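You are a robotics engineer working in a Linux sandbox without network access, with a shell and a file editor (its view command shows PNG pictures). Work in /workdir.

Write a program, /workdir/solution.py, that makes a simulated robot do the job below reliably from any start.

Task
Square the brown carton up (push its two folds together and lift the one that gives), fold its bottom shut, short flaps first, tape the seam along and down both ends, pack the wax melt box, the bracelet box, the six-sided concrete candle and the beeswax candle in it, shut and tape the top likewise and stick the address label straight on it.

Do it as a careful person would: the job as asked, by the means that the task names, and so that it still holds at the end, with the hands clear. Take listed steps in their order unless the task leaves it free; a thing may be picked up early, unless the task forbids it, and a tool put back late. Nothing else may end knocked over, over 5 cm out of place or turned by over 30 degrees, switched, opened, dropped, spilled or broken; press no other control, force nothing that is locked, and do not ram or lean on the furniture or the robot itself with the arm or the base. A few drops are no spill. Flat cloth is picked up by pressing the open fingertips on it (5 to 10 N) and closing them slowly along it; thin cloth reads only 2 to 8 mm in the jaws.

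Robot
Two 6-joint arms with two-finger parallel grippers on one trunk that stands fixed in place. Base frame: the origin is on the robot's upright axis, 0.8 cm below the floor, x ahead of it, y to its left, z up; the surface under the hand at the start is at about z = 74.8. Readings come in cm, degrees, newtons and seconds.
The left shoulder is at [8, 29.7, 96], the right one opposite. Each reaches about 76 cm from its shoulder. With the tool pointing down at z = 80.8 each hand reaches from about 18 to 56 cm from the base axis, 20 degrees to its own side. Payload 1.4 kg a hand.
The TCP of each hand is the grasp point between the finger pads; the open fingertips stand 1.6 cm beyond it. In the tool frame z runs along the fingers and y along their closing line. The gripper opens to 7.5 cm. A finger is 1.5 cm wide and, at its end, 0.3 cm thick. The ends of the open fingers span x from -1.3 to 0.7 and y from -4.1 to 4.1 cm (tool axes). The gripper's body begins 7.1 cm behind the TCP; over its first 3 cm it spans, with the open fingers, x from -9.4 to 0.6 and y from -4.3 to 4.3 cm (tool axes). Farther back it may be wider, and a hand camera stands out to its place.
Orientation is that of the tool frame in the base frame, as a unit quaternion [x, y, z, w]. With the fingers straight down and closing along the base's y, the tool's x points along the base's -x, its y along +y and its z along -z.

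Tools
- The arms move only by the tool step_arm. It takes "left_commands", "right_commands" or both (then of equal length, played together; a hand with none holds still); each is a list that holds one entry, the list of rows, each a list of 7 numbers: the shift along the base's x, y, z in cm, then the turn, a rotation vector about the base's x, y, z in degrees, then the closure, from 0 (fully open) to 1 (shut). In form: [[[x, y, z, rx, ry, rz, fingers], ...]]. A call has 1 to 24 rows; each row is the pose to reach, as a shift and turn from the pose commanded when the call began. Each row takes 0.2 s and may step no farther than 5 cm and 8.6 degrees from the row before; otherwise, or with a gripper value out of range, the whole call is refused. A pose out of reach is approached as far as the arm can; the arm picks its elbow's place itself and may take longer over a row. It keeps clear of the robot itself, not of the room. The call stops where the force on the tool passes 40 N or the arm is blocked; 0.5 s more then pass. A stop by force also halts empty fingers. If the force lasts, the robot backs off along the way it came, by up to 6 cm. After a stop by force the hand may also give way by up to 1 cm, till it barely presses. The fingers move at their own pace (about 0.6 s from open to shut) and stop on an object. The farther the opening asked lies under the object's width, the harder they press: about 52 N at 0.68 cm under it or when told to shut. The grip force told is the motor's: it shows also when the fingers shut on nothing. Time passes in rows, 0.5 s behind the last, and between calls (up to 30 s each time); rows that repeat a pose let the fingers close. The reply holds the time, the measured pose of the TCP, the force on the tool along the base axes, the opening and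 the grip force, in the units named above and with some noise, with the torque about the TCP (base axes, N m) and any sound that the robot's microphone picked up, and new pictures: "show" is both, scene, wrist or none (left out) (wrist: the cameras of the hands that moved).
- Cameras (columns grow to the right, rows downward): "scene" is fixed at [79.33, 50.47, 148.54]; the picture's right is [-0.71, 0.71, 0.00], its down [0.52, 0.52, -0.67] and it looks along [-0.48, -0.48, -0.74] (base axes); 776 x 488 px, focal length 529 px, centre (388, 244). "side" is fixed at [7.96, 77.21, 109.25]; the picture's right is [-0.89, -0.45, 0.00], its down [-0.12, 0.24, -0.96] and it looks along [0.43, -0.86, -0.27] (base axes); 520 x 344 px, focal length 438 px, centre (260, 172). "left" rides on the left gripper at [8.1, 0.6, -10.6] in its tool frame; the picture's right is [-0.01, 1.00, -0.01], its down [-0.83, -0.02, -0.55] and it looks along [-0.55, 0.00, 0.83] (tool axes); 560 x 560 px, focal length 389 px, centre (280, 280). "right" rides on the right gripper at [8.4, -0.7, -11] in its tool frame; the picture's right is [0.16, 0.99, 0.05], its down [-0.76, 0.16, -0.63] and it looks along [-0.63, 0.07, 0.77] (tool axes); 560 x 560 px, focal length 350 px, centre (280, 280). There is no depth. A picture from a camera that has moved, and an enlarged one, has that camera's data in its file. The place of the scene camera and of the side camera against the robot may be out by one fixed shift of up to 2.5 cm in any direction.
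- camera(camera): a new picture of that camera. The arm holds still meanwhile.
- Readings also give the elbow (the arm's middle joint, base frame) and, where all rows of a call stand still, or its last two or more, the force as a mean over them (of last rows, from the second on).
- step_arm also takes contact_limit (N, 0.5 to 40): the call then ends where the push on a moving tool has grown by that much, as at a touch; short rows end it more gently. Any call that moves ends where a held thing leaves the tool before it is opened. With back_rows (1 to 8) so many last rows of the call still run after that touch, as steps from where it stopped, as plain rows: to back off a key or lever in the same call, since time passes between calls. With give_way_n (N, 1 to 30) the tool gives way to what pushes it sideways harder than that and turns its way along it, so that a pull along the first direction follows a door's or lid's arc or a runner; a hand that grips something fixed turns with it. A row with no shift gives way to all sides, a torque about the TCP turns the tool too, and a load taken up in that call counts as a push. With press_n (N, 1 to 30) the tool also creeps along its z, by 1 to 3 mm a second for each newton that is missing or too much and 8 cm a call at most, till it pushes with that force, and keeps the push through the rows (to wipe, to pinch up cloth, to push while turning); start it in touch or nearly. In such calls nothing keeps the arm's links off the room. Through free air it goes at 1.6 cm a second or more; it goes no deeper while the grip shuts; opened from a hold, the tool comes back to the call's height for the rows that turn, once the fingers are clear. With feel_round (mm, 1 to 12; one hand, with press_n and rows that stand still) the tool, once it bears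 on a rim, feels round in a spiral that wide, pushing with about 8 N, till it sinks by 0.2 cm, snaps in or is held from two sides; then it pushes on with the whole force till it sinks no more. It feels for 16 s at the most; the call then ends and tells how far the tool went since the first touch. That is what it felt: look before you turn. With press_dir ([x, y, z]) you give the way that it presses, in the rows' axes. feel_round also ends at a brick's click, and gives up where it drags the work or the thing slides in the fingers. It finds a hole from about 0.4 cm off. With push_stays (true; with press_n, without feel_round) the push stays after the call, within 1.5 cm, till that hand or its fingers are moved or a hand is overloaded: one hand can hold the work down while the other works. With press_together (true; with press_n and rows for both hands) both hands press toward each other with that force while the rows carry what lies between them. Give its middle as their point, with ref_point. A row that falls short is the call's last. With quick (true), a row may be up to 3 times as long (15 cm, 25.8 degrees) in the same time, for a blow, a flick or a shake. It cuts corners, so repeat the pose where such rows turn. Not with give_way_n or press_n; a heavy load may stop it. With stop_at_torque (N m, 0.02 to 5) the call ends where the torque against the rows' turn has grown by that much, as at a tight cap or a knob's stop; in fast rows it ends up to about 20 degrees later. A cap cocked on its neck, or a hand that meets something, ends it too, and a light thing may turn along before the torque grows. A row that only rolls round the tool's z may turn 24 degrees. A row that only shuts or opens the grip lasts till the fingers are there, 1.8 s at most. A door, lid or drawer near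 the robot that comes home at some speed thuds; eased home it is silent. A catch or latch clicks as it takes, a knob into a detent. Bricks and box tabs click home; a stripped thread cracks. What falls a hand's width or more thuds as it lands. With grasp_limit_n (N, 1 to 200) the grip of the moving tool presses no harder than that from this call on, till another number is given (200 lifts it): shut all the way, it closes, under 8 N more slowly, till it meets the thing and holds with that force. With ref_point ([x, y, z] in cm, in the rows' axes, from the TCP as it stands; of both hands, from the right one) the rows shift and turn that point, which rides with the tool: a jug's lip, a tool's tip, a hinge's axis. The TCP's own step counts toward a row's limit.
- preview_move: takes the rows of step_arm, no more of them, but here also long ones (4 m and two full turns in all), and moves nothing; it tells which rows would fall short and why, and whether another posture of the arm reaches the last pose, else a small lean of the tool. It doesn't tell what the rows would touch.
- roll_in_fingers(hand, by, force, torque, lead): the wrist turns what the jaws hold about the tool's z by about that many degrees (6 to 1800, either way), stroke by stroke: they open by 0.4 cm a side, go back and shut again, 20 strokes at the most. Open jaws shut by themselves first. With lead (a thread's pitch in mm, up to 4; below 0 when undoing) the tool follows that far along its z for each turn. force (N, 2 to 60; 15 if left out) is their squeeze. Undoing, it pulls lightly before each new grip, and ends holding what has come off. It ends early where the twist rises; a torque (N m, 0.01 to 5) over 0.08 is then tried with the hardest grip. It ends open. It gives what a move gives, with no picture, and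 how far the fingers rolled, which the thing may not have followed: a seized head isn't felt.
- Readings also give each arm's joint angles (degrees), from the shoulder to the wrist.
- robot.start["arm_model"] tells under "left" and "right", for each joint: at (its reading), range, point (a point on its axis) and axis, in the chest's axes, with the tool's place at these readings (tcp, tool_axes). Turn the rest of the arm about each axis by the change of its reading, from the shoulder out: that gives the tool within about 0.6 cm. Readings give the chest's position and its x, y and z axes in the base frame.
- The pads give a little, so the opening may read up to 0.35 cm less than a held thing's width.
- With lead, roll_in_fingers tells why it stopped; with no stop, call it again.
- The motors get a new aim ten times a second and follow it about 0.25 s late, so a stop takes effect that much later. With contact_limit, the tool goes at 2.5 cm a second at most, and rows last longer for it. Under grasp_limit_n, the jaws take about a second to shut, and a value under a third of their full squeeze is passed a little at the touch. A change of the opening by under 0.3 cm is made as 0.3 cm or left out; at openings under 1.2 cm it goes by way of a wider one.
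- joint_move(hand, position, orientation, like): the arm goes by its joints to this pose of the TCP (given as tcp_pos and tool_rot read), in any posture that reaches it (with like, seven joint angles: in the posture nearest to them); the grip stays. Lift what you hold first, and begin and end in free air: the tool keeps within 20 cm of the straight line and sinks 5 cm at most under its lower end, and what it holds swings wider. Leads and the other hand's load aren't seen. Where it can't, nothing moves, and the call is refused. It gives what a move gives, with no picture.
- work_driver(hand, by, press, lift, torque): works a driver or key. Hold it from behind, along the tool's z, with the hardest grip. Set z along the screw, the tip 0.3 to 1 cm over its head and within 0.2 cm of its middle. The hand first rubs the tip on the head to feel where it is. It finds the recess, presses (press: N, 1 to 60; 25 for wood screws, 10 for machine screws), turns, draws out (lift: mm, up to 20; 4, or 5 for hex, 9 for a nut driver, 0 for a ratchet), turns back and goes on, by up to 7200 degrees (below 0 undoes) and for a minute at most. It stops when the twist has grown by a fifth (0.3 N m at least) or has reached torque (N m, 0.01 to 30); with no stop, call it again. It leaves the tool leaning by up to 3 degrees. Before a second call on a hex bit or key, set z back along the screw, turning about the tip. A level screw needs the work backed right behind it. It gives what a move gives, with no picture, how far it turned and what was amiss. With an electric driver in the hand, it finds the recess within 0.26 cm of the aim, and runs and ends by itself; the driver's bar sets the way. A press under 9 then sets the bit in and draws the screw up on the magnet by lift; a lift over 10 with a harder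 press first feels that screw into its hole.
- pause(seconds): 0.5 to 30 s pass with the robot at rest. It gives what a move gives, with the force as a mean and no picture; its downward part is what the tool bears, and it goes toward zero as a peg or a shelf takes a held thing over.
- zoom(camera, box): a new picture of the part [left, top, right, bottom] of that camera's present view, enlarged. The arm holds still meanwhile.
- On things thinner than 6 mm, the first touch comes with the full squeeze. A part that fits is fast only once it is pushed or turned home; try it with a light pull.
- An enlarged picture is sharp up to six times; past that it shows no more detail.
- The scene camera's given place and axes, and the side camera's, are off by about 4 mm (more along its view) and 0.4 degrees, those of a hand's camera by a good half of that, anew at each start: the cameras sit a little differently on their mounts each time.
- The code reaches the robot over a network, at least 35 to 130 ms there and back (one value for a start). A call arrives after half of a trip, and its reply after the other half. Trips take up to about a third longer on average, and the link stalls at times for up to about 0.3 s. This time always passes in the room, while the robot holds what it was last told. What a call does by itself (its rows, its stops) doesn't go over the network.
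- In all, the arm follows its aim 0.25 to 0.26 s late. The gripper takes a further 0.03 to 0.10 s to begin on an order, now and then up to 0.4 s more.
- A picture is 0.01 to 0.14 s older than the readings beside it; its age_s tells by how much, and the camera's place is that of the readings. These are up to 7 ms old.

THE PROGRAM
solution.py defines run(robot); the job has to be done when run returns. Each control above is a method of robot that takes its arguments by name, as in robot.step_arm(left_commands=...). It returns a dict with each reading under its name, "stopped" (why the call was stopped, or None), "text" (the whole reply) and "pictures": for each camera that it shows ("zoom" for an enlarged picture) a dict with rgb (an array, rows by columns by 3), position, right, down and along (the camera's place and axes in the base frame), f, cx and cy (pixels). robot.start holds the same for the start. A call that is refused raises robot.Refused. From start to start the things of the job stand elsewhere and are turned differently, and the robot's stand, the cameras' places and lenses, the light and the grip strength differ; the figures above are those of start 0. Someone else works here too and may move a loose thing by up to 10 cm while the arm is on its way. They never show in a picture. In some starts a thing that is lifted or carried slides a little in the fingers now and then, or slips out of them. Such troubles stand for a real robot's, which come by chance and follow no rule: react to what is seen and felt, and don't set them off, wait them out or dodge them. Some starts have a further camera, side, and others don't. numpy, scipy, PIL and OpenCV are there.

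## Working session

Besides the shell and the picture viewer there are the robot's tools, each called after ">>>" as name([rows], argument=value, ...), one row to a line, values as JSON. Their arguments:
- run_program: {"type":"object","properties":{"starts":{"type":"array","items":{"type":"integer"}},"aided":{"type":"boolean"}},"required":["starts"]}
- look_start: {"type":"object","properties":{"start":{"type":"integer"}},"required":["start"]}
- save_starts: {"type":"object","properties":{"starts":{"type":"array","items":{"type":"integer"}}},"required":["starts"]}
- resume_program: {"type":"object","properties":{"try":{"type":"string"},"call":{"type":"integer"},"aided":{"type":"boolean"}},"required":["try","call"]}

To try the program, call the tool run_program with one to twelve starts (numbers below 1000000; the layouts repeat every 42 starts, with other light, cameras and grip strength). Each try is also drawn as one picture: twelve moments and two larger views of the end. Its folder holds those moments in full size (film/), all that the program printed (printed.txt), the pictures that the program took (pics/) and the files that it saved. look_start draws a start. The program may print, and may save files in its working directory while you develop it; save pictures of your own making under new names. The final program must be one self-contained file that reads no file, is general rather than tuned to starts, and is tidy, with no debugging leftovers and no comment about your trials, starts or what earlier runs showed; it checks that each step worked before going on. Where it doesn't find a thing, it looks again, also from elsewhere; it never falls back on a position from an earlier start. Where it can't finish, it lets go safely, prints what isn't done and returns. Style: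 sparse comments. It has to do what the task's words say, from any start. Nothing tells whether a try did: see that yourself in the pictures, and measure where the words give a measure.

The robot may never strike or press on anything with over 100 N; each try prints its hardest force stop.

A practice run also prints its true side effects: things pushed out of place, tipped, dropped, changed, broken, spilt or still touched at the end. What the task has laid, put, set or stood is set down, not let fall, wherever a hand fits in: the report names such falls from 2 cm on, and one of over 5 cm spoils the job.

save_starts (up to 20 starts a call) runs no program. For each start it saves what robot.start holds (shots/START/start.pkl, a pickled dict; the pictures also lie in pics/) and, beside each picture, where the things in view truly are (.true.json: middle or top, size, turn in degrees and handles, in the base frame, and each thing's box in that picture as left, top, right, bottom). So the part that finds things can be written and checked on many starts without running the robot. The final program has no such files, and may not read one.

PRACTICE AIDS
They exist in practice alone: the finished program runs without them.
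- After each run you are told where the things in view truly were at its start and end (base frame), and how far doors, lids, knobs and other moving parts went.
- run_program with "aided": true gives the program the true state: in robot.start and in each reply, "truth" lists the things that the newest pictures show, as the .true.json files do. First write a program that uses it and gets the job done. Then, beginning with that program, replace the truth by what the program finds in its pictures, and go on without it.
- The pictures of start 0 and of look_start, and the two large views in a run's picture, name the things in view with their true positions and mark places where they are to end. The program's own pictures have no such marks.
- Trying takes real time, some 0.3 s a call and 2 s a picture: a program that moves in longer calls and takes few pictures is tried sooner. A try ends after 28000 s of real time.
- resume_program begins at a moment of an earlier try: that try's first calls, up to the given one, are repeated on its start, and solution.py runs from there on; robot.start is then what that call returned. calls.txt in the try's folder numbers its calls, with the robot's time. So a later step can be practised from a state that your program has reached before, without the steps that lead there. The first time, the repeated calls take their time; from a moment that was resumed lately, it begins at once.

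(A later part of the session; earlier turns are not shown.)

>>> run_program(starts=[171,172,173,174,175,176,177,178,179,180,153,155], aided=true)

```text
start 171: the program ran to its end; ended at 1537 s after 769 calls; force stops 0; side effects: none; picture: runs/099_start171/film.png
truly, at the start (base frame, cm): brown carton middle [47.7, -0.6, 75.1], turned -71.0 degrees; wax melt box middle [69.7, 29.7, 76.1], turned -103.0 degrees; brown carton inside top [43.3, -2.1, 82.8], turned -71.0 degrees; bracelet box middle [57.2, 24.9, 76.3], turned -77.0 degrees; six-sided concrete candle middle [45.3, 20.7, 77.1], turned 20.0 degrees; beeswax candle middle [41.3, 43.5, 78.8], turned 4.0 degrees; address label middle [72.1, -48.9, 82.4], turned -95.0 degrees; brown carton left bottom flap middle [38.5, -0.5, 75.8], turned to 0.0 degrees (shut 90.0, open 0.0); brown carton front bottom flap middle [39.1, -3.5, 75.1], turned to 0.0 degrees (shut 90.0, open 0.0); brown carton back bottom flap middle [43.9, -17.7, 76.0], turned to 0.3 degrees (shut 90.0, open 0.0); brown carton left wall middle [46.8, 2.3, 75.8], turned to 2.0 degrees (shut 90.0, open 0.0); brown carton right bottom flap middle [45.2, -20.4, 75.3], turned to -0.0 degrees (shut 90.0, open 0.0); brown carton back wall middle [52.5, -14.8, 76.0], turned to 178.0 degrees (shut 90.0, open 0.0); brown carton left top flap middle [55.1, 5.1, 75.8], turned to 0.0 degrees (shut 90.0, open 0.0); brown carton front top flap middle [56.4, 2.4, 75.1], turned to 0.0 degrees (shut 90.0, open 0.0); brown carton back top flap middle [61.2, -11.8, 76.0], turned to 0.0 degrees (shut 90.0, open 0.0)
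truly, at the end (base frame, cm): brown carton middle [43.1, 5.2, 80.4], turned 35.0 degrees; wax melt box middle [52.9, 2.4, 76.9], turned 35.0 degrees; brown carton inside top [47.5, -1.1, 75.7], turned 35.0 degrees; bracelet box middle [52.8, 2.4, 79.5], turned -148.0 degrees; six-sided concrete candle middle [42.6, -6.4, 77.8], turned 64.0 degrees; beeswax candle middle [46.3, -0.6, 79.3], turned -133.0 degrees; address label middle [47.9, -4.8, 85.9], turned -53.0 degrees; red tape gun middle [53.1, -31.8, 77.8], turned -52.0 degrees; brown carton left wall middle [38.9, -7.2, 80.4], turned to 88.9 degrees (shut 90.0, open 0.0); brown carton left top flap middle [42.0, -4.9, 85.3], turned to 90.0 degrees (shut 90.0, open 0.0)
truly, parts that move: brown carton left bottom flap turns from 90 (shut) to 0 (open) degrees: 0 at the start, 0 to 152 on the way, 89.7 at the end; brown carton front bottom flap turns from 90 (shut) to 0 (open) degrees: 0 at the start, 0 to 90.6 on the way, 90 at the end; brown carton back bottom flap turns from 90 (shut) to 0 (open) degrees: 0.3 at the start, -13.3 to 90.7 on the way, 90 at the end; brown carton left wall turns from 90 (shut) to 0 (open) degrees: 2 at the start, 2 to 135 on the way, 88.9 at the end; brown carton right bottom flap turns from 90 (shut) to 0 (open) degrees: -0 at the start, -0 to 152.8 on the way, 89.7 at the end; brown carton back wall turns from 90 (shut) to 0 (open) degrees: 178 at the start, 45 to 178 on the way, 91.1 at the end; brown carton left top flap turns from 90 (shut) to 0 (open) degrees: 0 at the start, -110.9 to 98.8 on the way, 90 at the end; brown carton front top flap turns from 90 (shut) to 0 (open) degrees: 0 at the start, -1.4 to 90.3 on the way, 90.2 at the end
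cpu 139 s, 347 MB

start 172: the program ran to its end; ended at 1293 s after 658 calls; force stops 0; side effects: none; picture: runs/099_start172/film.png
truly, at the start (base frame, cm): wax melt box middle [56.1, 17.3, 74.7], turned -142.0 degrees; brown carton inside top [31.2, -5.6, 81.2], turned -21.0 degrees; bracelet box middle [40.9, 39.7, 74.9], turned 81.0 degrees; six-sided concrete candle middle [35.9, 27.2, 75.6], turned 175.0 degrees; beeswax candle middle [43.7, 21.1, 77.4], turned -52.0 degrees; address label middle [58.9, -39.5, 80.9], turned -96.0 degrees; brown carton left bottom flap middle [26.9, -8.2, 74.2], turned to 0.0 degrees (shut 90.0, open 0.0); brown carton front bottom flap middle [29.6, -9.7, 73.5], turned to 0.0 degrees (shut 90.0, open 0.0); brown carton left wall middle [30.0, -0.1, 74.2], turned to 2.0 degrees (shut 90.0, open 0.0); brown carton back bottom flap middle [43.6, -15.0, 74.4], turned to 0.0 degrees (shut 90.0, open 0.0); brown carton back wall middle [46.8, -6.5, 74.4], turned to 178.0 degrees (shut 90.0, open 0.0); brown carton right bottom flap middle [46.5, -15.7, 73.8], turned to -0.0 degrees (shut 90.0, open 0.0); brown carton left top flap middle [33.2, 8.1, 74.2], turned to 0.0 degrees (shut 90.0, open 0.0); brown carton front top flap middle [36.1, 7.4, 73.5], turned to 0.0 degrees (shut 90.0, open 0.0); red tape gun middle [39.9, -28.6, 76.2], turned -52.0 degrees; brown carton back top flap middle [50.1, 2.0, 74.4], turned to 0.0 degrees (shut 90.0, open 0.0)
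truly, at the end (base frame, cm): brown carton middle [42.1, 7.3, 78.8], turned 38.0 degrees; wax melt box middle [52.1, 4.2, 75.4], turned -142.0 degrees; brown carton inside top [46.9, 1.3, 74.1], turned 38.0 degrees; bracelet box middle [51.9, 4.5, 78.3], turned -142.0 degrees; six-sided concrete candle middle [42.4, -4.2, 76.4], turned 129.0 degrees; beeswax candle middle [45.2, 2.1, 77.9], turned -19.0 degrees; address label middle [47.7, -1.9, 84.3], turned -50.0 degrees; red tape gun middle [40.0, -29.3, 76.2], turned -51.0 degrees; label feeder middle [61.5, -39.8, 77.1], turned -96.0 degrees
truly, parts that move: brown carton left bottom flap turns from 90 (shut) to 0 (open) degrees: 0 at the start, 0 to 150 on the way, 89.7 at the end; brown carton front bottom flap turns from 90 (shut) to 0 (open) degrees: 0 at the start, -1.5 to 90.7 on the way, 90 at the end; brown carton left wall turns from 90 (shut) to 0 (open) degrees: 2 at the start, 2 to 130.4 on the way, 89.2 at the end; brown carton back bottom flap turns from 90 (shut) to 0 (open) degrees: 0 at the start, -11.7 to 90.8 on the way, 90 at the end; brown carton back wall turns from 90 (shut) to 0 (open) degrees: 178 at the start, 49.6 to 178 on the way, 90.8 at the end; brown carton right bottom flap turns from 90 (shut) to 0 (open) degrees: -0 at the start, -0.1 to 156.3 on the way, 89.7 at the end; brown carton left top flap turns from 90 (shut) to 0 (open) degrees: 0 at the start, -106.6 to 97.8 on the way, 89.9 at the end; brown carton front top flap turns from 90 (shut) to 0 (open) degrees: 0 at the start, -2.7 to 90.3 on the way, 90.2 at the end
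cpu 114 s, 347 MB

start 173: the program ran to its end; ended at 1355 s after 672 calls; force stops 0; side effects: none; picture: runs/099_start173/film.png
truly, at the start (base frame, cm): brown carton middle [37.4, 10.6, 74.8], turned -70.0 degrees; wax melt box middle [58.1, 46.6, 76.0], turned 171.0 degrees; brown carton inside top [33.0, 8.9, 82.4], turned -70.0 degrees; bracelet box middle [38.8, 35.9, 76.2], turned 9.0 degrees; six-sided concrete candle middle [35.8, 49.9, 76.9], turned -63.0 degrees; beeswax candle middle [28.9, 29.8, 78.7], turned -63.0 degrees; address label middle [57.2, -42.5, 82.1], turned -85.0 degrees; brown carton back bottom flap middle [34.0, -6.7, 75.7], turned to 0.0 degrees (shut 90.0, open 0.0); brown carton front bottom flap middle [28.8, 7.4, 74.8], turned to 0.0 degrees (shut 90.0, open 0.0); brown carton left bottom flap middle [28.1, 10.4, 75.4], turned to 0.0 degrees (shut 90.0, open 0.0); brown carton back wall middle [42.6, -3.5, 75.7], turned to 178.0 degrees (shut 90.0, open 0.0); brown carton left wall middle [36.3, 13.4, 75.4], turned to 2.0 degrees (shut 90.0, open 0.0); brown carton left top flap middle [44.5, 16.4, 75.4], turned to 0.0 degrees (shut 90.0, open 0.0); brown carton front top flap middle [46.0, 13.7, 74.8], turned to 0.0 degrees (shut 90.0, open 0.0); brown carton back top flap middle [51.2, -0.3, 75.7], turned to 0.0 degrees (shut 90.0, open 0.0); red tape gun middle [49.5, -19.8, 77.5], turned 15.0 degrees
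truly, at the end (base frame, cm): brown carton middle [44.9, 5.8, 80.1], turned 37.0 degrees; wax melt box middle [54.8, 2.3, 76.7], turned -143.0 degrees; brown carton inside top [49.5, -0.4, 75.4], turned 37.0 degrees; bracelet box middle [54.9, 2.8, 79.6], turned -144.0 degrees; six-sided concrete candle middle [45.0, -5.7, 77.6], turned -53.0 degrees; beeswax candle middle [47.7, 0.4, 79.2], turned -119.0 degrees; address label middle [50.2, -3.6, 85.6], turned -52.0 degrees; red tape gun middle [48.6, -22.1, 77.5], turned -4.0 degrees; label feeder middle [59.7, -42.2, 78.3], turned -85.0 degrees; brown carton left wall middle [41.1, -6.8, 80.1], turned to 89.5 degrees (shut 90.0, open 0.0); brown carton left top flap middle [44.1, -4.5, 85.0], turned to 90.0 degrees (shut 90.0, open 0.0)
truly, parts that move: brown carton back bottom flap turns from 90 (shut) to 0 (open) degrees: 0 at the start, -12.1 to 90.7 on the way, 90 at the end; brown carton front bottom flap turns from 90 (shut) to 0 (open) degrees: 0 at the start, 0 to 90.7 on the way, 90 at the end; brown carton left bottom flap turns from 90 (shut) to 0 (open) degrees: 0 at the start, 0 to 151.8 on the way, 89.7 at the end; brown carton back wall turns from 90 (shut) to 0 (open) degrees: 178 at the start, 45 to 178 on the way, 90.5 at the end; brown carton left wall turns from 90 (shut) to 0 (open) degrees: 2 at the start, 2 to 135 on the way, 89.5 at the end; brown carton left top flap turns from 90 (shut) to 0 (open) degrees: 0 at the start, -106.9 to 96.9 on the way, 90 at the end; brown carton front top flap turns from 90 (shut) to 0 (open) degrees: 0 at the start, -0.5 to 90.3 on the way, 90.2 at the end; brown carton back top flap turns from 90 (shut) to 0 (open) degrees: 0 at the start, -7.3 to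 90.3 on the way, 90.3 at the end
cpu 118 s, 347 MB

start 174: the program ran to its end; ended at 1231 s after 618 calls; force stops 0; side effects: none; picture: runs/099_start174/film.png
truly, at the start (base frame, cm): brown carton middle [53.4, 17.7, 74.9], turned -100.0 degrees; wax melt box middle [59.7, 49.2, 76.1], turned -142.0 degrees; brown carton inside top [48.7, 18.5, 82.5], turned -100.0 degrees; bracelet box middle [45.2, 54.6, 76.3], turned -43.0 degrees; six-sided concrete candle middle [54.9, 34.6, 76.7], turned -73.0 degrees; beeswax candle middle [36.1, 41.5, 78.2], turned -71.0 degrees; address label middle [63.5, -34.0, 82.2], turned -105.0 degrees; brown carton back bottom flap middle [41.9, 4.5, 75.8], turned to 0.0 degrees (shut 90.0, open 0.0); brown carton back wall middle [50.9, 3.0, 75.8], turned to 178.0 degrees (shut 90.0, open 0.0); brown carton front bottom flap middle [44.4, 19.3, 74.9], turned to 0.0 degrees (shut 90.0, open 0.0); brown carton left bottom flap middle [45.3, 22.2, 75.5], turned to 0.0 degrees (shut 90.0, open 0.0); red tape gun middle [55.9, -17.5, 77.6], turned 45.0 degrees; brown carton back top flap middle [59.9, 1.4, 75.8], turned to 0.0 degrees (shut 90.0, open 0.0); brown carton left wall middle [53.9, 20.7, 75.5], turned to 2.0 degrees (shut 90.0, open 0.0)
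truly, at the end (base frame, cm): brown carton middle [43.7, 5.5, 80.2], turned 36.0 degrees; wax melt box middle [53.9, 2.0, 76.8], turned 38.0 degrees; brown carton inside top [48.2, -0.7, 75.5], turned 36.0 degrees; bracelet box middle [53.7, 2.2, 79.8], turned 36.0 degrees; six-sided concrete candle middle [43.5, -6.1, 77.4], turned -115.0 degrees; beeswax candle middle [46.4, 0.0, 78.8], turned -42.0 degrees; address label middle [48.9, -3.9, 85.7], turned -55.0 degrees; brown carton left wall middle [39.8, -6.9, 80.2], turned to 88.4 degrees (shut 90.0, open 0.0); brown carton left top flap middle [42.8, -4.6, 85.1], turned to 90.0 degrees (shut 90.0, open 0.0)
truly, parts that move: brown carton back bottom flap turns from 90 (shut) to 0 (open) degrees: 0 at the start, -13.1 to 90.6 on the way, 90 at the end; brown carton back wall turns from 90 (shut) to 0 (open) degrees: 178 at the start, 48.9 to 178 on the way, 91.6 at the end; brown carton front bottom flap turns from 90 (shut) to 0 (open) degrees: 0 at the start, -1.5 to 90.5 on the way, 90 at the end; brown carton left bottom flap turns from 90 (shut) to 0 (open) degrees: 0 at the start, 0 to 150.6 on the way, 89.7 at the end; brown carton back top flap turns from 90 (shut) to 0 (open) degrees: 0 at the start, -2.1 to 90.3 on the way, 90.3 at the end; brown carton left wall turns from 90 (shut) to 0 (open) degrees: 2 at the start, 2 to 131.1 on the way, 88.4 at the end; brown carton left top flap turns from 90 (shut) to 0 (open) degrees: 0 at the start, -108.7 to 100.1 on the way, 90 at the end; brown carton front top flap turns from 90 (shut) to 0 (open) degrees: 0 at the start, -0.5 to 90.3 on the way, 90.2 at the end
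cpu 109 s, 348 MB

start 175: the program ran to its end; ended at 1343 s after 690 calls; force stops 0; side effects: none; picture: runs/099_start175/film.png
truly, at the start (base frame, cm): brown carton middle [41.2, -6.8, 73.7], turned -97.0 degrees; wax melt box middle [49.4, 15.3, 74.8], turned -158.0 degrees; brown carton inside top [36.6, -6.2, 81.3], turned -97.0 degrees; bracelet box middle [58.8, 25.4, 75.0], turned -169.0 degrees; six-sided concrete candle middle [41.3, 35.5, 75.6], turned 102.0 degrees; beeswax candle middle [34.5, 12.3, 77.2], turned 71.0 degrees; address label middle [30.6, -59.2, 81.0], turned -122.0 degrees; brown carton front bottom flap middle [32.2, -5.7, 73.7], turned to 0.0 degrees (shut 90.0, open 0.0); brown carton back bottom flap middle [30.3, -20.5, 74.6], turned to 0.0 degrees (shut 90.0, open 0.0); brown carton left bottom flap middle [33.0, -2.7, 74.3], turned to 0.0 degrees (shut 90.0, open 0.0); brown carton right bottom flap middle [30.3, -23.6, 73.9], turned to -0.0 degrees (shut 90.0, open 0.0); brown carton back wall middle [39.4, -21.7, 74.6], turned to 178.0 degrees (shut 90.0, open 0.0); brown carton left wall middle [41.6, -3.8, 74.3], turned to 2.0 degrees (shut 90.0, open 0.0); brown carton right wall middle [39.0, -24.7, 73.9], turned to 2.0 degrees (shut 90.0, open 0.0); brown carton left top flap middle [50.3, -4.9, 74.3], turned to 0.0 degrees (shut 90.0, open 0.0); brown carton front top flap middle [50.3, -8.0, 73.7], turned to 0.0 degrees (shut 90.0, open 0.0)
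truly, at the end (base frame, cm): brown carton middle [42.2, 4.7, 79.0], turned 33.0 degrees; wax melt box middle [52.2, 0.8, 75.5], turned 32.0 degrees; brown carton inside top [46.4, -1.8, 74.3], turned 33.0 degrees; bracelet box middle [52.5, 0.7, 78.4], turned 29.0 degrees; six-sided concrete candle middle [41.3, -7.1, 76.3], turned 62.0 degrees; beeswax candle middle [48.2, -4.8, 75.8], turned 42.0 degrees; address label middle [46.7, -5.3, 84.5], turned -57.0 degrees; label feeder middle [32.8, -60.6, 77.2], turned -122.0 degrees
truly, parts that move: brown carton front bottom flap turns from 90 (shut) to 0 (open) degrees: 0 at the start, -1.5 to 90.6 on the way, 90 at the end; brown carton back bottom flap turns from 90 (shut) to 0 (open) degrees: 0 at the start, -11.7 to 90.8 on the way, 90 at the end; brown carton left bottom flap turns from 90 (shut) to 0 (open) degrees: 0 at the start, 0 to 150.6 on the way, 89.7 at the end; brown carton right bottom flap turns from 90 (shut) to 0 (open) degrees: -0 at the start, -0 to 155.3 on the way, 89.7 at the end; brown carton back wall turns from 90 (shut) to 0 (open) degrees: 178 at the start, 49.7 to 178 on the way, 91.2 at the end; brown carton left wall turns from 90 (shut) to 0 (open) degrees: 2 at the start, 2 to 130.3 on the way, 88.8 at the end; brown carton right wall turns from 90 (shut) to 0 (open) degrees: 2 at the start, 2 to 130.3 on the way, 88.8 at the end; brown carton left top flap turns from 90 (shut) to 0 (open) degrees: 0 at the start, -110.3 to 100.2 on the way, 90 at the end
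cpu 111 s, 347 MB

start 176: the program ran to its end; ended at 1231 s after 621 calls; force stops 0; side effects: none; picture: runs/099_start176/film.png
truly, at the start (base frame, cm): brown carton middle [48.3, 11.8, 75.0], turned -90.0 degrees; wax melt box middle [50.5, 42.8, 76.1], turned -143.0 degrees; brown carton inside top [43.5, 11.7, 82.7], turned -90.0 degrees; bracelet box middle [42.1, 31.2, 76.3], turned 163.0 degrees; six-sided concrete candle middle [53.7, 30.1, 77.1], turned 91.0 degrees; beeswax candle middle [26.6, 33.5, 78.9], turned 109.0 degrees; address label middle [56.5, -45.3, 82.3], turned -107.0 degrees; brown carton back bottom flap middle [39.2, -3.3, 75.9], turned to 0.0 degrees (shut 90.0, open 0.0); brown carton right bottom flap middle [39.5, -6.3, 75.3], turned to -0.0 degrees (shut 90.0, open 0.0); brown carton front bottom flap middle [39.1, 11.7, 75.0], turned to 0.0 degrees (shut 90.0, open 0.0); brown carton left bottom flap middle [39.5, 14.8, 75.7], turned to 0.0 degrees (shut 90.0, open 0.0); brown carton back wall middle [48.3, -3.2, 75.9], turned to 178.0 degrees (shut 90.0, open 0.0); brown carton right wall middle [48.3, -6.3, 75.3], turned to 2.0 degrees (shut 90.0, open 0.0); brown carton left wall middle [48.3, 14.8, 75.7], turned to 2.0 degrees (shut 90.0, open 0.0); red tape gun middle [49.9, -22.8, 77.7], turned 5.0 degrees; brown carton back top flap middle [57.4, -3.2, 75.9], turned to 0.0 degrees (shut 90.0, open 0.0)
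truly, at the end (base frame, cm): brown carton middle [43.6, 5.3, 80.3], turned 34.0 degrees; wax melt box middle [53.0, 2.4, 76.8], turned 34.0 degrees; brown carton inside top [47.9, -1.1, 75.6], turned 34.0 degrees; bracelet box middle [53.0, 2.9, 79.6], turned 34.0 degrees; six-sided concrete candle middle [43.1, -6.4, 77.8], turned 63.0 degrees; beeswax candle middle [46.2, -0.6, 79.4], turned 129.0 degrees; address label middle [48.2, -4.6, 85.8], turned -56.0 degrees; label feeder middle [59.0, -46.1, 78.6], turned -107.0 degrees; red tape gun middle [49.8, -23.1, 77.7], turned 2.0 degrees
truly, parts that move: brown carton back bottom flap turns from 90 (shut) to 0 (open) degrees: 0 at the start, -11.8 to 90.8 on the way, 90 at the end; brown carton right bottom flap turns from 90 (shut) to 0 (open) degrees: -0 at the start, -0 to 153.7 on the way, 89.7 at the end; brown carton front bottom flap turns from 90 (shut) to 0 (open) degrees: 0 at the start, -0.3 to 90.6 on the way, 90 at the end; brown carton left bottom flap turns from 90 (shut) to 0 (open) degrees: 0 at the start, 0 to 148.1 on the way, 89.7 at the end; brown carton back wall turns from 90 (shut) to 0 (open) degrees: 178 at the start, 47.3 to 178 on the way, 91.1 at the end; brown carton right wall turns from 90 (shut) to 0 (open) degrees: 2 at the start, 2 to 132.7 on the way, 88.9 at the end; brown carton left wall turns from 90 (shut) to 0 (open) degrees: 2 at the start, 2 to 132.7 on the way, 88.9 at the end; brown carton back top flap turns from 90 (shut) to 0 (open) degrees: 0 at the start, -7.4 to 90.3 on the way, 90.3 at the end
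cpu 111 s, 347 MB

start 177: the program ran to its end; ended at 1301 s after 661 calls; force stops 0; side effects: none; picture: runs/099_start177/film.png
truly, at the start (base frame, cm): brown carton middle [43.0, 7.0, 74.9], turned -70.0 degrees; wax melt box middle [62.6, 1.8, 76.1], turned -70.0 degrees; brown carton inside top [38.5, 5.4, 82.6], turned -70.0 degrees; bracelet box middle [53.8, 33.3, 76.3], turned 1.0 degrees; six-sided concrete candle middle [37.2, 28.0, 76.9], turned -33.0 degrees; beeswax candle middle [49.3, 48.1, 78.5], turned -72.0 degrees; address label middle [59.9, -46.1, 82.2], turned -49.0 degrees; brown carton back bottom flap middle [39.5, -10.2, 75.8], turned to 0.0 degrees (shut 90.0, open 0.0); brown carton right bottom flap middle [40.9, -12.9, 75.1], turned to -0.0 degrees (shut 90.0, open 0.0); brown carton front bottom flap middle [34.4, 3.9, 74.9], turned to 0.0 degrees (shut 90.0, open 0.0); brown carton left bottom flap middle [33.7, 6.8, 75.5], turned to 0.0 degrees (shut 90.0, open 0.0); brown carton back wall middle [48.1, -7.1, 75.8], turned to 178.0 degrees (shut 90.0, open 0.0); brown carton left wall middle [41.9, 9.8, 75.5], turned to 2.0 degrees (shut 90.0, open 0.0); red tape gun middle [50.5, -25.9, 77.6], turned 37.0 degrees; brown carton back top flap middle [56.7, -4.0, 75.8], turned to 0.0 degrees (shut 90.0, open 0.0); brown carton front top flap middle [51.6, 10.1, 74.9], turned to 0.0 degrees (shut 90.0, open 0.0)
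truly, at the end (base frame, cm): brown carton middle [43.8, 6.0, 80.2], turned 33.0 degrees; wax melt box middle [53.4, 2.4, 76.8], turned -148.0 degrees; brown carton inside top [48.0, -0.4, 75.5], turned 33.0 degrees; bracelet box middle [53.3, 2.9, 79.7], turned -147.0 degrees; six-sided concrete candle middle [43.1, -5.3, 77.6], turned 0.0 degrees; beeswax candle middle [46.4, 0.4, 79.1], turned -169.0 degrees; address label middle [48.0, -3.5, 85.7], turned -56.0 degrees
truly, parts that move: brown carton back bottom flap turns from 90 (shut) to 0 (open) degrees: 0 at the start, -12.3 to 90.5 on the way, 90 at the end; brown carton right bottom flap turns from 90 (shut) to 0 (open) degrees: -0 at the start, -0 to 155.1 on the way, 89.7 at the end; brown carton front bottom flap turns from 90 (shut) to 0 (open) degrees: 0 at the start, -1.5 to 90.4 on the way, 90 at the end; brown carton left bottom flap turns from 90 (shut) to 0 (open) degrees: 0 at the start, 0 to 145.2 on the way, 89.7 at the end; brown carton back wall turns from 90 (shut) to 0 (open) degrees: 178 at the start, 50.1 to 178 on the way, 92.3 at the end; brown carton left wall turns from 90 (shut) to 0 (open) degrees: 2 at the start, 2 to 129.9 on the way, 87.7 at the end; brown carton back top flap turns from 90 (shut) to 0 (open) degrees: 0 at the start, -2 to 90.3 on the way, 90.3 at the end; brown carton front top flap turns from 90 (shut) to 0 (open) degrees: 0 at the start, -8.2 to 90.3 on the way, 90.2 at the end
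cpu 133 s, 346 MB

start 178: the program ran to its end; ended at 1378 s after 682 calls; force stops 0; side effects: none; picture: runs/099_start178/film.png
truly, at the start (base frame, cm): brown carton middle [34.2, 3.5, 73.4], turned -70.0 degrees; wax melt box middle [45.5, 31.8, 74.6], turned 41.0 degrees; brown carton inside top [29.7, 1.9, 81.0], turned -70.0 degrees; bracelet box middle [58.9, 37.0, 74.8], turned 144.0 degrees; six-sided concrete candle middle [26.5, 27.0, 75.4], turned 138.0 degrees; beeswax candle middle [34.6, 21.1, 77.2], turned -16.0 degrees; address label middle [43.9, -46.9, 80.7], turned -93.0 degrees; brown carton front bottom flap middle [25.6, 0.4, 73.4], turned to 0.0 degrees (shut 90.0, open 0.0); brown carton left bottom flap middle [24.9, 3.4, 74.0], turned to 0.0 degrees (shut 90.0, open 0.0); brown carton back bottom flap middle [30.7, -13.7, 74.3], turned to 0.0 degrees (shut 90.0, open 0.0); brown carton left wall middle [33.1, 6.4, 74.0], turned to 2.0 degrees (shut 90.0, open 0.0); brown carton back wall middle [39.3, -10.5, 74.3], turned to 178.0 degrees (shut 90.0, open 0.0); brown carton right bottom flap middle [32.1, -16.4, 73.6], turned to -0.0 degrees (shut 90.0, open 0.0); brown carton left top flap middle [41.4, 9.4, 74.0], turned to 0.0 degrees (shut 90.0, open 0.0); brown carton front top flap middle [42.7, 6.7, 73.4], turned to 0.0 degrees (shut 90.0, open 0.0); brown carton back top flap middle [47.9, -7.4, 74.3], turned to 0.0 degrees (shut 90.0, open 0.0)
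truly, at the end (base frame, cm): brown carton middle [43.1, 5.9, 78.7], turned 36.0 degrees; wax melt box middle [52.9, 2.5, 75.3], turned -143.0 degrees; brown carton inside top [47.6, -0.3, 74.0], turned 36.0 degrees; bracelet box middle [52.7, 2.6, 78.2], turned -143.0 degrees; six-sided concrete candle middle [42.9, -5.7, 76.2], turned 126.0 degrees; beeswax candle middle [45.9, 0.5, 77.7], turned 12.0 degrees; address label middle [48.0, -3.7, 84.2], turned -54.0 degrees; label feeder middle [46.5, -47.1, 76.9], turned -93.0 degrees; red tape gun middle [40.7, -28.9, 76.1], turned 12.0 degrees; brown carton left wall middle [39.0, -6.6, 78.7], turned to 89.7 degrees (shut 90.0, open 0.0); brown carton left top flap middle [42.1, -4.3, 83.6], turned to 89.9 degrees (shut 90.0, open 0.0)
truly, parts that move: brown carton front bottom flap turns from 90 (shut) to 0 (open) degrees: 0 at the start, -1.5 to 90.7 on the way, 90 at the end; brown carton left bottom flap turns from 90 (shut) to 0 (open) degrees: 0 at the start, 0 to 148.2 on the way, 89.7 at the end; brown carton back bottom flap turns from 90 (shut) to 0 (open) degrees: 0 at the start, -12.7 to 90.8 on the way, 90 at the end; brown carton left wall turns from 90 (shut) to 0 (open) degrees: 2 at the start, 2 to 132.1 on the way, 89.7 at the end; brown carton back wall turns from 90 (shut) to 0 (open) degrees: 178 at the start, 47.9 to 178 on the way, 90.3 at the end; brown carton right bottom flap turns from 90 (shut) to 0 (open) degrees: -0 at the start, -0 to 153.1 on the way, 89.7 at the end; brown carton left top flap turns from 90 (shut) to 0 (open) degrees: 0 at the start, -111.1 to 96.1 on the way, 89.9 at the end; brown carton front top flap turns from 90 (shut) to 0 (open) degrees: 0 at the start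, -2.8 to 90.3 on the way, 90.2 at the end
cpu 112 s, 347 MB

start 179: the program ran to its end; ended at 562 s after 279 calls; force stops 5, the hardest at 78 N; side effects: none; picture: runs/099_start179/film.png
truly, at the start (base frame, cm): brown carton middle [43.7, 5.2, 75.1], turned -80.0 degrees; wax melt box middle [50.9, 42.6, 76.2], turned 25.0 degrees; brown carton inside top [39.1, 4.3, 82.8], turned -80.0 degrees; bracelet box middle [40.1, 33.8, 76.4], turned -14.0 degrees; six-sided concrete candle middle [49.1, 29.4, 76.9], turned 143.0 degrees; beeswax candle middle [64.2, 22.1, 78.5], turned 83.0 degrees; address label middle [34.9, -45.6, 82.4], turned -101.0 degrees; brown carton front bottom flap middle [34.8, 3.5, 75.1], turned to 0.0 degrees (shut 90.0, open 0.0); brown carton back bottom flap middle [37.5, -11.2, 76.0], turned to 0.0 degrees (shut 90.0, open 0.0); brown carton left bottom flap middle [34.6, 6.6, 75.7], turned to 0.0 degrees (shut 90.0, open 0.0); brown carton back wall middle [46.4, -9.6, 76.0], turned to 178.0 degrees (shut 90.0, open 0.0); brown carton left wall middle [43.2, 8.1, 75.7], turned to 2.0 degrees (shut 90.0, open 0.0); red tape gun middle [43.1, -25.4, 77.8], turned -23.0 degrees; brown carton left top flap middle [51.8, 9.7, 75.7], turned to 0.0 degrees (shut 90.0, open 0.0); brown carton front top flap middle [52.7, 6.8, 75.1], turned to 0.0 degrees (shut 90.0, open 0.0); brown carton back top flap middle [55.4, -7.9, 76.0], turned to 0.0 degrees (shut 90.0, open 0.0)
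truly, at the end (base frame, cm): brown carton middle [56.1, 1.6, 87.8], turned -101.0 degrees; wax melt box middle [50.9, 42.6, 76.2], turned 25.0 degrees; brown carton inside top [63.6, 0.1, 92.5], turned -101.0 degrees; bracelet box middle [35.8, 41.6, 76.4], turned -44.0 degrees; six-sided concrete candle middle [44.1, 51.7, 76.9], turned 167.0 degrees; beeswax candle middle [58.2, 31.0, 78.5], turned 91.0 degrees; address label middle [34.9, -45.6, 82.4], turned -101.0 degrees; label feeder middle [37.4, -46.1, 78.7], turned -101.0 degrees; red tape gun middle [50.0, -36.3, 77.8], turned -49.0 degrees
truly, parts that move: brown carton front bottom flap turns from 90 (shut) to 0 (open) degrees: 0 at the start, -19.7 to 40.4 on the way, 2.6 at the end; brown carton back bottom flap turns from 90 (shut) to 0 (open) degrees: 0 at the start, -13.4 to 64.4 on the way, 32.7 at the end; brown carton left bottom flap turns from 90 (shut) to 0 (open) degrees: 0 at the start, 0 to 151.5 on the way, 90.9 at the end; brown carton back wall turns from 90 (shut) to 0 (open) degrees: 178 at the start, 47.9 to 178 on the way, 92.6 at the end; brown carton left wall turns from 90 (shut) to 0 (open) degrees: 2 at the start, 2 to 132.1 on the way, 87.4 at the end; brown carton left top flap turns from 90 (shut) to 0 (open) degrees: 0 at the start, 0 to 1.6 on the way, 1.3 at the end; brown carton front top flap turns from 90 (shut) to 0 (open) degrees: 0 at the start, -13.2 to 2.9 on the way, -4 at the end; brown carton back top flap turns from 90 (shut) to 0 (open) degrees: 0 at the start, 0 to 11 on the way, 0.9 at the end
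FAILED 5 fold_long_flaps Failed('stopped in row 2 (right hand): the force on the tool passed its limit at 60 N (the readings are from after the stop); the commanded pose is now the measured one')
cpu 78 s, 347 MB

start 180: the program ran to its end; ended at 1221 s after 611 calls; force stops 0; side effects: none; picture: runs/099_start180/film.png
truly, at the start (base frame, cm): brown carton middle [50.4, 17.7, 74.2], turned -124.0 degrees; wax melt box middle [55.1, 44.9, 75.3], turned -83.0 degrees; brown carton inside top [46.5, 20.3, 81.8], turned -124.0 degrees; bracelet box middle [67.8, 42.5, 75.5], turned -145.0 degrees; six-sided concrete candle middle [68.4, 34.1, 76.1], turned 65.0 degrees; beeswax candle middle [48.0, 52.2, 77.8], turned -32.0 degrees; address label middle [51.3, -36.8, 81.5], turned -96.0 degrees; brown carton right bottom flap middle [33.1, 7.5, 74.4], turned to -0.0 degrees (shut 90.0, open 0.0); brown carton back bottom flap middle [34.5, 10.3, 75.1], turned to 0.0 degrees (shut 90.0, open 0.0); brown carton right wall middle [40.4, 2.7, 74.4], turned to 2.0 degrees (shut 90.0, open 0.0); brown carton back wall middle [42.1, 5.2, 75.1], turned to 178.0 degrees (shut 90.0, open 0.0); brown carton back top flap middle [49.7, 0.1, 75.1], turned to 0.0 degrees (shut 90.0, open 0.0); brown carton front bottom flap middle [42.8, 22.7, 74.2], turned to 0.0 degrees (shut 90.0, open 0.0); red tape gun middle [45.5, -20.4, 76.9], turned 5.0 degrees; brown carton left bottom flap middle [44.8, 25.0, 74.8], turned to 0.0 degrees (shut 90.0, open 0.0); brown carton left wall middle [52.1, 20.2, 74.8], turned to 2.0 degrees (shut 90.0, open 0.0)
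truly, at the end (base frame, cm): brown carton middle [42.7, 6.3, 79.5], turned 38.0 degrees; wax melt box middle [52.0, 4.0, 76.0], turned -143.0 degrees; brown carton inside top [47.4, 0.2, 74.8], turned 38.0 degrees; bracelet box middle [52.1, 4.2, 78.8], turned -141.0 degrees; six-sided concrete candle middle [42.7, -5.4, 76.8], turned -54.0 degrees; beeswax candle middle [45.8, 1.0, 78.3], turned -122.0 degrees; address label middle [47.9, -2.8, 85.0], turned -51.0 degrees; label feeder middle [53.8, -37.0, 77.7], turned -96.0 degrees; red tape gun middle [46.0, -20.6, 76.9], turned 6.0 degrees; brown carton left wall middle [39.1, -6.2, 79.5], turned to 88.5 degrees (shut 90.0, open 0.0)
truly, parts that move: brown carton right bottom flap turns from 90 (shut) to 0 (open) degrees: -0 at the start, -0 to 152.3 on the way, 89.8 at the end; brown carton back bottom flap turns from 90 (shut) to 0 (open) degrees: 0 at the start, -12.6 to 90.7 on the way, 90 at the end; brown carton right wall turns from 90 (shut) to 0 (open) degrees: 2 at the start, 2 to 132.1 on the way, 88.5 at the end; brown carton back wall turns from 90 (shut) to 0 (open) degrees: 178 at the start, 47.9 to 178 on the way, 91.5 at the end; brown carton back top flap turns from 90 (shut) to 0 (open) degrees: 0 at the start, -2.3 to 90.3 on the way, 90.3 at the end; brown carton front bottom flap turns from 90 (shut) to 0 (open) degrees: 0 at the start, -0.8 to 90.5 on the way, 90 at the end; brown carton left bottom flap turns from 90 (shut) to 0 (open) degrees: 0 at the start, 0 to 152.9 on the way, 89.7 at the end; brown carton left wall turns from 90 (shut) to 0 (open) degrees: 2 at the start, 2 to 132.1 on the way, 88.5 at the end
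cpu 107 s, 347 MB

start 153: the program ran to its end; ended at 1238 s after 644 calls; force stops 0; side effects: none; picture: runs/099_start153/film.png
truly, at the start (base frame, cm): brown carton middle [38.3, 5.1, 74.2], turned -98.0 degrees; wax melt box middle [57.2, -0.5, 75.3], turned 13.0 degrees; brown carton inside top [33.6, 5.7, 81.8], turned -98.0 degrees; bracelet box middle [50.2, 20.3, 75.5], turned -119.0 degrees; six-sided concrete candle middle [38.5, 39.3, 76.3], turned 176.0 degrees; beeswax candle middle [37.9, 28.3, 78.1], turned -151.0 degrees; address label middle [44.6, -47.2, 81.5], turned -96.0 degrees; brown carton back bottom flap middle [27.2, -8.5, 75.1], turned to 0.0 degrees (shut 90.0, open 0.0); brown carton back wall middle [36.3, -9.8, 75.1], turned to 178.0 degrees (shut 90.0, open 0.0); brown carton front bottom flap middle [29.3, 6.3, 74.2], turned to 0.0 degrees (shut 90.0, open 0.0); brown carton left bottom flap middle [30.0, 9.2, 74.8], turned to 0.0 degrees (shut 90.0, open 0.0); brown carton back top flap middle [45.3, -11.0, 75.1], turned to 0.0 degrees (shut 90.0, open 0.0); brown carton left wall middle [38.7, 8.1, 74.8], turned to 2.0 degrees (shut 90.0, open 0.0); brown carton front top flap middle [47.4, 3.8, 74.2], turned to 0.0 degrees (shut 90.0, open 0.0); brown carton left top flap middle [47.4, 6.9, 74.8], turned to 0.0 degrees (shut 90.0, open 0.0); red tape gun middle [38.7, -32.0, 76.9], turned 9.0 degrees
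truly, at the end (base frame, cm): brown carton middle [47.6, 2.6, 86.9], turned -136.0 degrees; wax melt box middle [57.7, 23.6, 75.3], turned 75.0 degrees; brown carton inside top [53.0, -3.0, 91.6], turned -136.0 degrees; bracelet box middle [50.1, 35.7, 75.5], turned -90.0 degrees; six-sided concrete candle middle [38.5, 39.3, 76.3], turned 176.0 degrees; beeswax candle middle [30.3, 45.9, 78.1], turned -137.0 degrees; address label middle [44.6, -47.2, 81.5], turned -96.0 degrees; red tape gun middle [30.4, -34.0, 76.9], turned 58.0 degrees; label feeder middle [47.2, -47.5, 77.7], turned -96.0 degrees; brown carton right wall middle [45.3, -10.4, 86.9], turned to 90.0 degrees (shut 90.0, open 0.0); brown carton right bottom flap middle [48.0, -7.7, 91.5], turned to 94.9 degrees (shut 90.0, open 0.0); brown carton right top flap middle [45.3, -10.4, 78.1], turned to -0.0 degrees (shut 90.0, open 0.0)
truly, parts that move: brown carton back bottom flap turns from 90 (shut) to 0 (open) degrees: 0 at the start, -13.4 to 91.2 on the way, 90.4 at the end; brown carton back wall turns from 90 (shut) to 0 (open) degrees: 178 at the start, 47.2 to 178 on the way, 90 at the end; brown carton front bottom flap turns from 90 (shut) to 0 (open) degrees: 0 at the start, 0 to 90.9 on the way, 90.6 at the end; brown carton left bottom flap turns from 90 (shut) to 0 (open) degrees: 0 at the start, 0 to 152.2 on the way, 94.4 at the end; brown carton back top flap turns from 90 (shut) to 0 (open) degrees: 0 at the start, -1.3 to 8.7 on the way, -1.3 at the end; brown carton left wall turns from 90 (shut) to 0 (open) degrees: 2 at the start, 2 to 132.8 on the way, 90 at the end; brown carton front top flap turns from 90 (shut) to 0 (open) degrees: 0 at the start, -13.5 to 4.8 on the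 way, -0.8 at the end; brown carton left top flap turns from 90 (shut) to 0 (open) degrees: 0 at the start, 0 to 2.2 on the way, 1.2 at the end
FAILED 7 tape Failed('the tape did not run off in one piece')
cpu 106 s, 347 MB

start 155: the program ran to its end; ended at 1305 s after 650 calls; force stops 0; side effects: none; picture: runs/099_start155/film.png
truly, at the start (base frame, cm): brown carton middle [35.5, 12.7, 73.2], turned -82.0 degrees; wax melt box middle [57.2, 16.8, 74.3], turned -52.0 degrees; brown carton inside top [30.8, 12.0, 80.9], turned -82.0 degrees; bracelet box middle [57.6, 32.4, 74.5], turned -115.0 degrees; six-sided concrete candle middle [30.3, 33.2, 75.3], turned 44.0 degrees; beeswax candle middle [54.6, 48.7, 76.9], turned -80.0 degrees; address label middle [65.0, -33.4, 80.6], turned -117.0 degrees; brown carton back bottom flap middle [28.6, -3.4, 74.1], turned to 0.0 degrees (shut 90.0, open 0.0); brown carton right bottom flap middle [29.5, -6.4, 73.5], turned to -0.0 degrees (shut 90.0, open 0.0); brown carton back wall middle [37.7, -2.1, 74.1], turned to 178.0 degrees (shut 90.0, open 0.0); brown carton right wall middle [38.1, -5.1, 73.5], turned to 2.0 degrees (shut 90.0, open 0.0); brown carton front bottom flap middle [26.5, 11.4, 73.2], turned to 0.0 degrees (shut 90.0, open 0.0); brown carton left bottom flap middle [26.4, 14.4, 73.9], turned to 0.0 degrees (shut 90.0, open 0.0); brown carton left wall middle [35.1, 15.7, 73.9], turned to 2.0 degrees (shut 90.0, open 0.0); brown carton back top flap middle [46.7, -0.8, 74.1], turned to 0.0 degrees (shut 90.0, open 0.0); brown carton right top flap middle [46.8, -3.8, 73.5], turned to -0.0 degrees (shut 90.0, open 0.0)
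truly, at the end (base frame, cm): brown carton middle [45.0, 3.5, 78.5], turned 34.0 degrees; wax melt box middle [54.8, 0.3, 75.0], turned -147.0 degrees; brown carton inside top [49.3, -2.9, 73.8], turned 34.0 degrees; bracelet box middle [54.8, 0.5, 77.6], turned 34.0 degrees; six-sided concrete candle middle [44.4, -8.1, 76.0], turned 5.0 degrees; beeswax candle middle [47.6, -2.1, 77.5], turned 37.0 degrees; address label middle [49.1, -6.1, 84.0], turned -56.0 degrees; brown carton left wall middle [40.5, -8.9, 78.5], turned to 89.6 degrees (shut 90.0, open 0.0); brown carton left top flap middle [43.6, -6.7, 83.5], turned to 90.0 degrees (shut 90.0, open 0.0)
truly, parts that move: brown carton back bottom flap turns from 90 (shut) to 0 (open) degrees: 0 at the start, -12.7 to 90.8 on the way, 90 at the end; brown carton right bottom flap turns from 90 (shut) to 0 (open) degrees: -0 at the start, -0 to 152.4 on the way, 89.7 at the end; brown carton back wall turns from 90 (shut) to 0 (open) degrees: 178 at the start, 45 to 178 on the way, 90.4 at the end; brown carton right wall turns from 90 (shut) to 0 (open) degrees: 2 at the start, 2 to 135 on the way, 89.6 at the end; brown carton front bottom flap turns from 90 (shut) to 0 (open) degrees: 0 at the start, -0.4 to 90.8 on the way, 90 at the end; brown carton left bottom flap turns from 90 (shut) to 0 (open) degrees: 0 at the start, 0 to 151.6 on the way, 89.7 at the end; brown carton left wall turns from 90 (shut) to 0 (open) degrees: 2 at the start, 2 to 135 on the way, 89.6 at the end; brown carton back top flap turns from 90 (shut) to 0 (open) degrees: 0 at the start, -6.9 to 90.3 on the way, 90.3 at the end
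cpu 115 s, 347 MB
```

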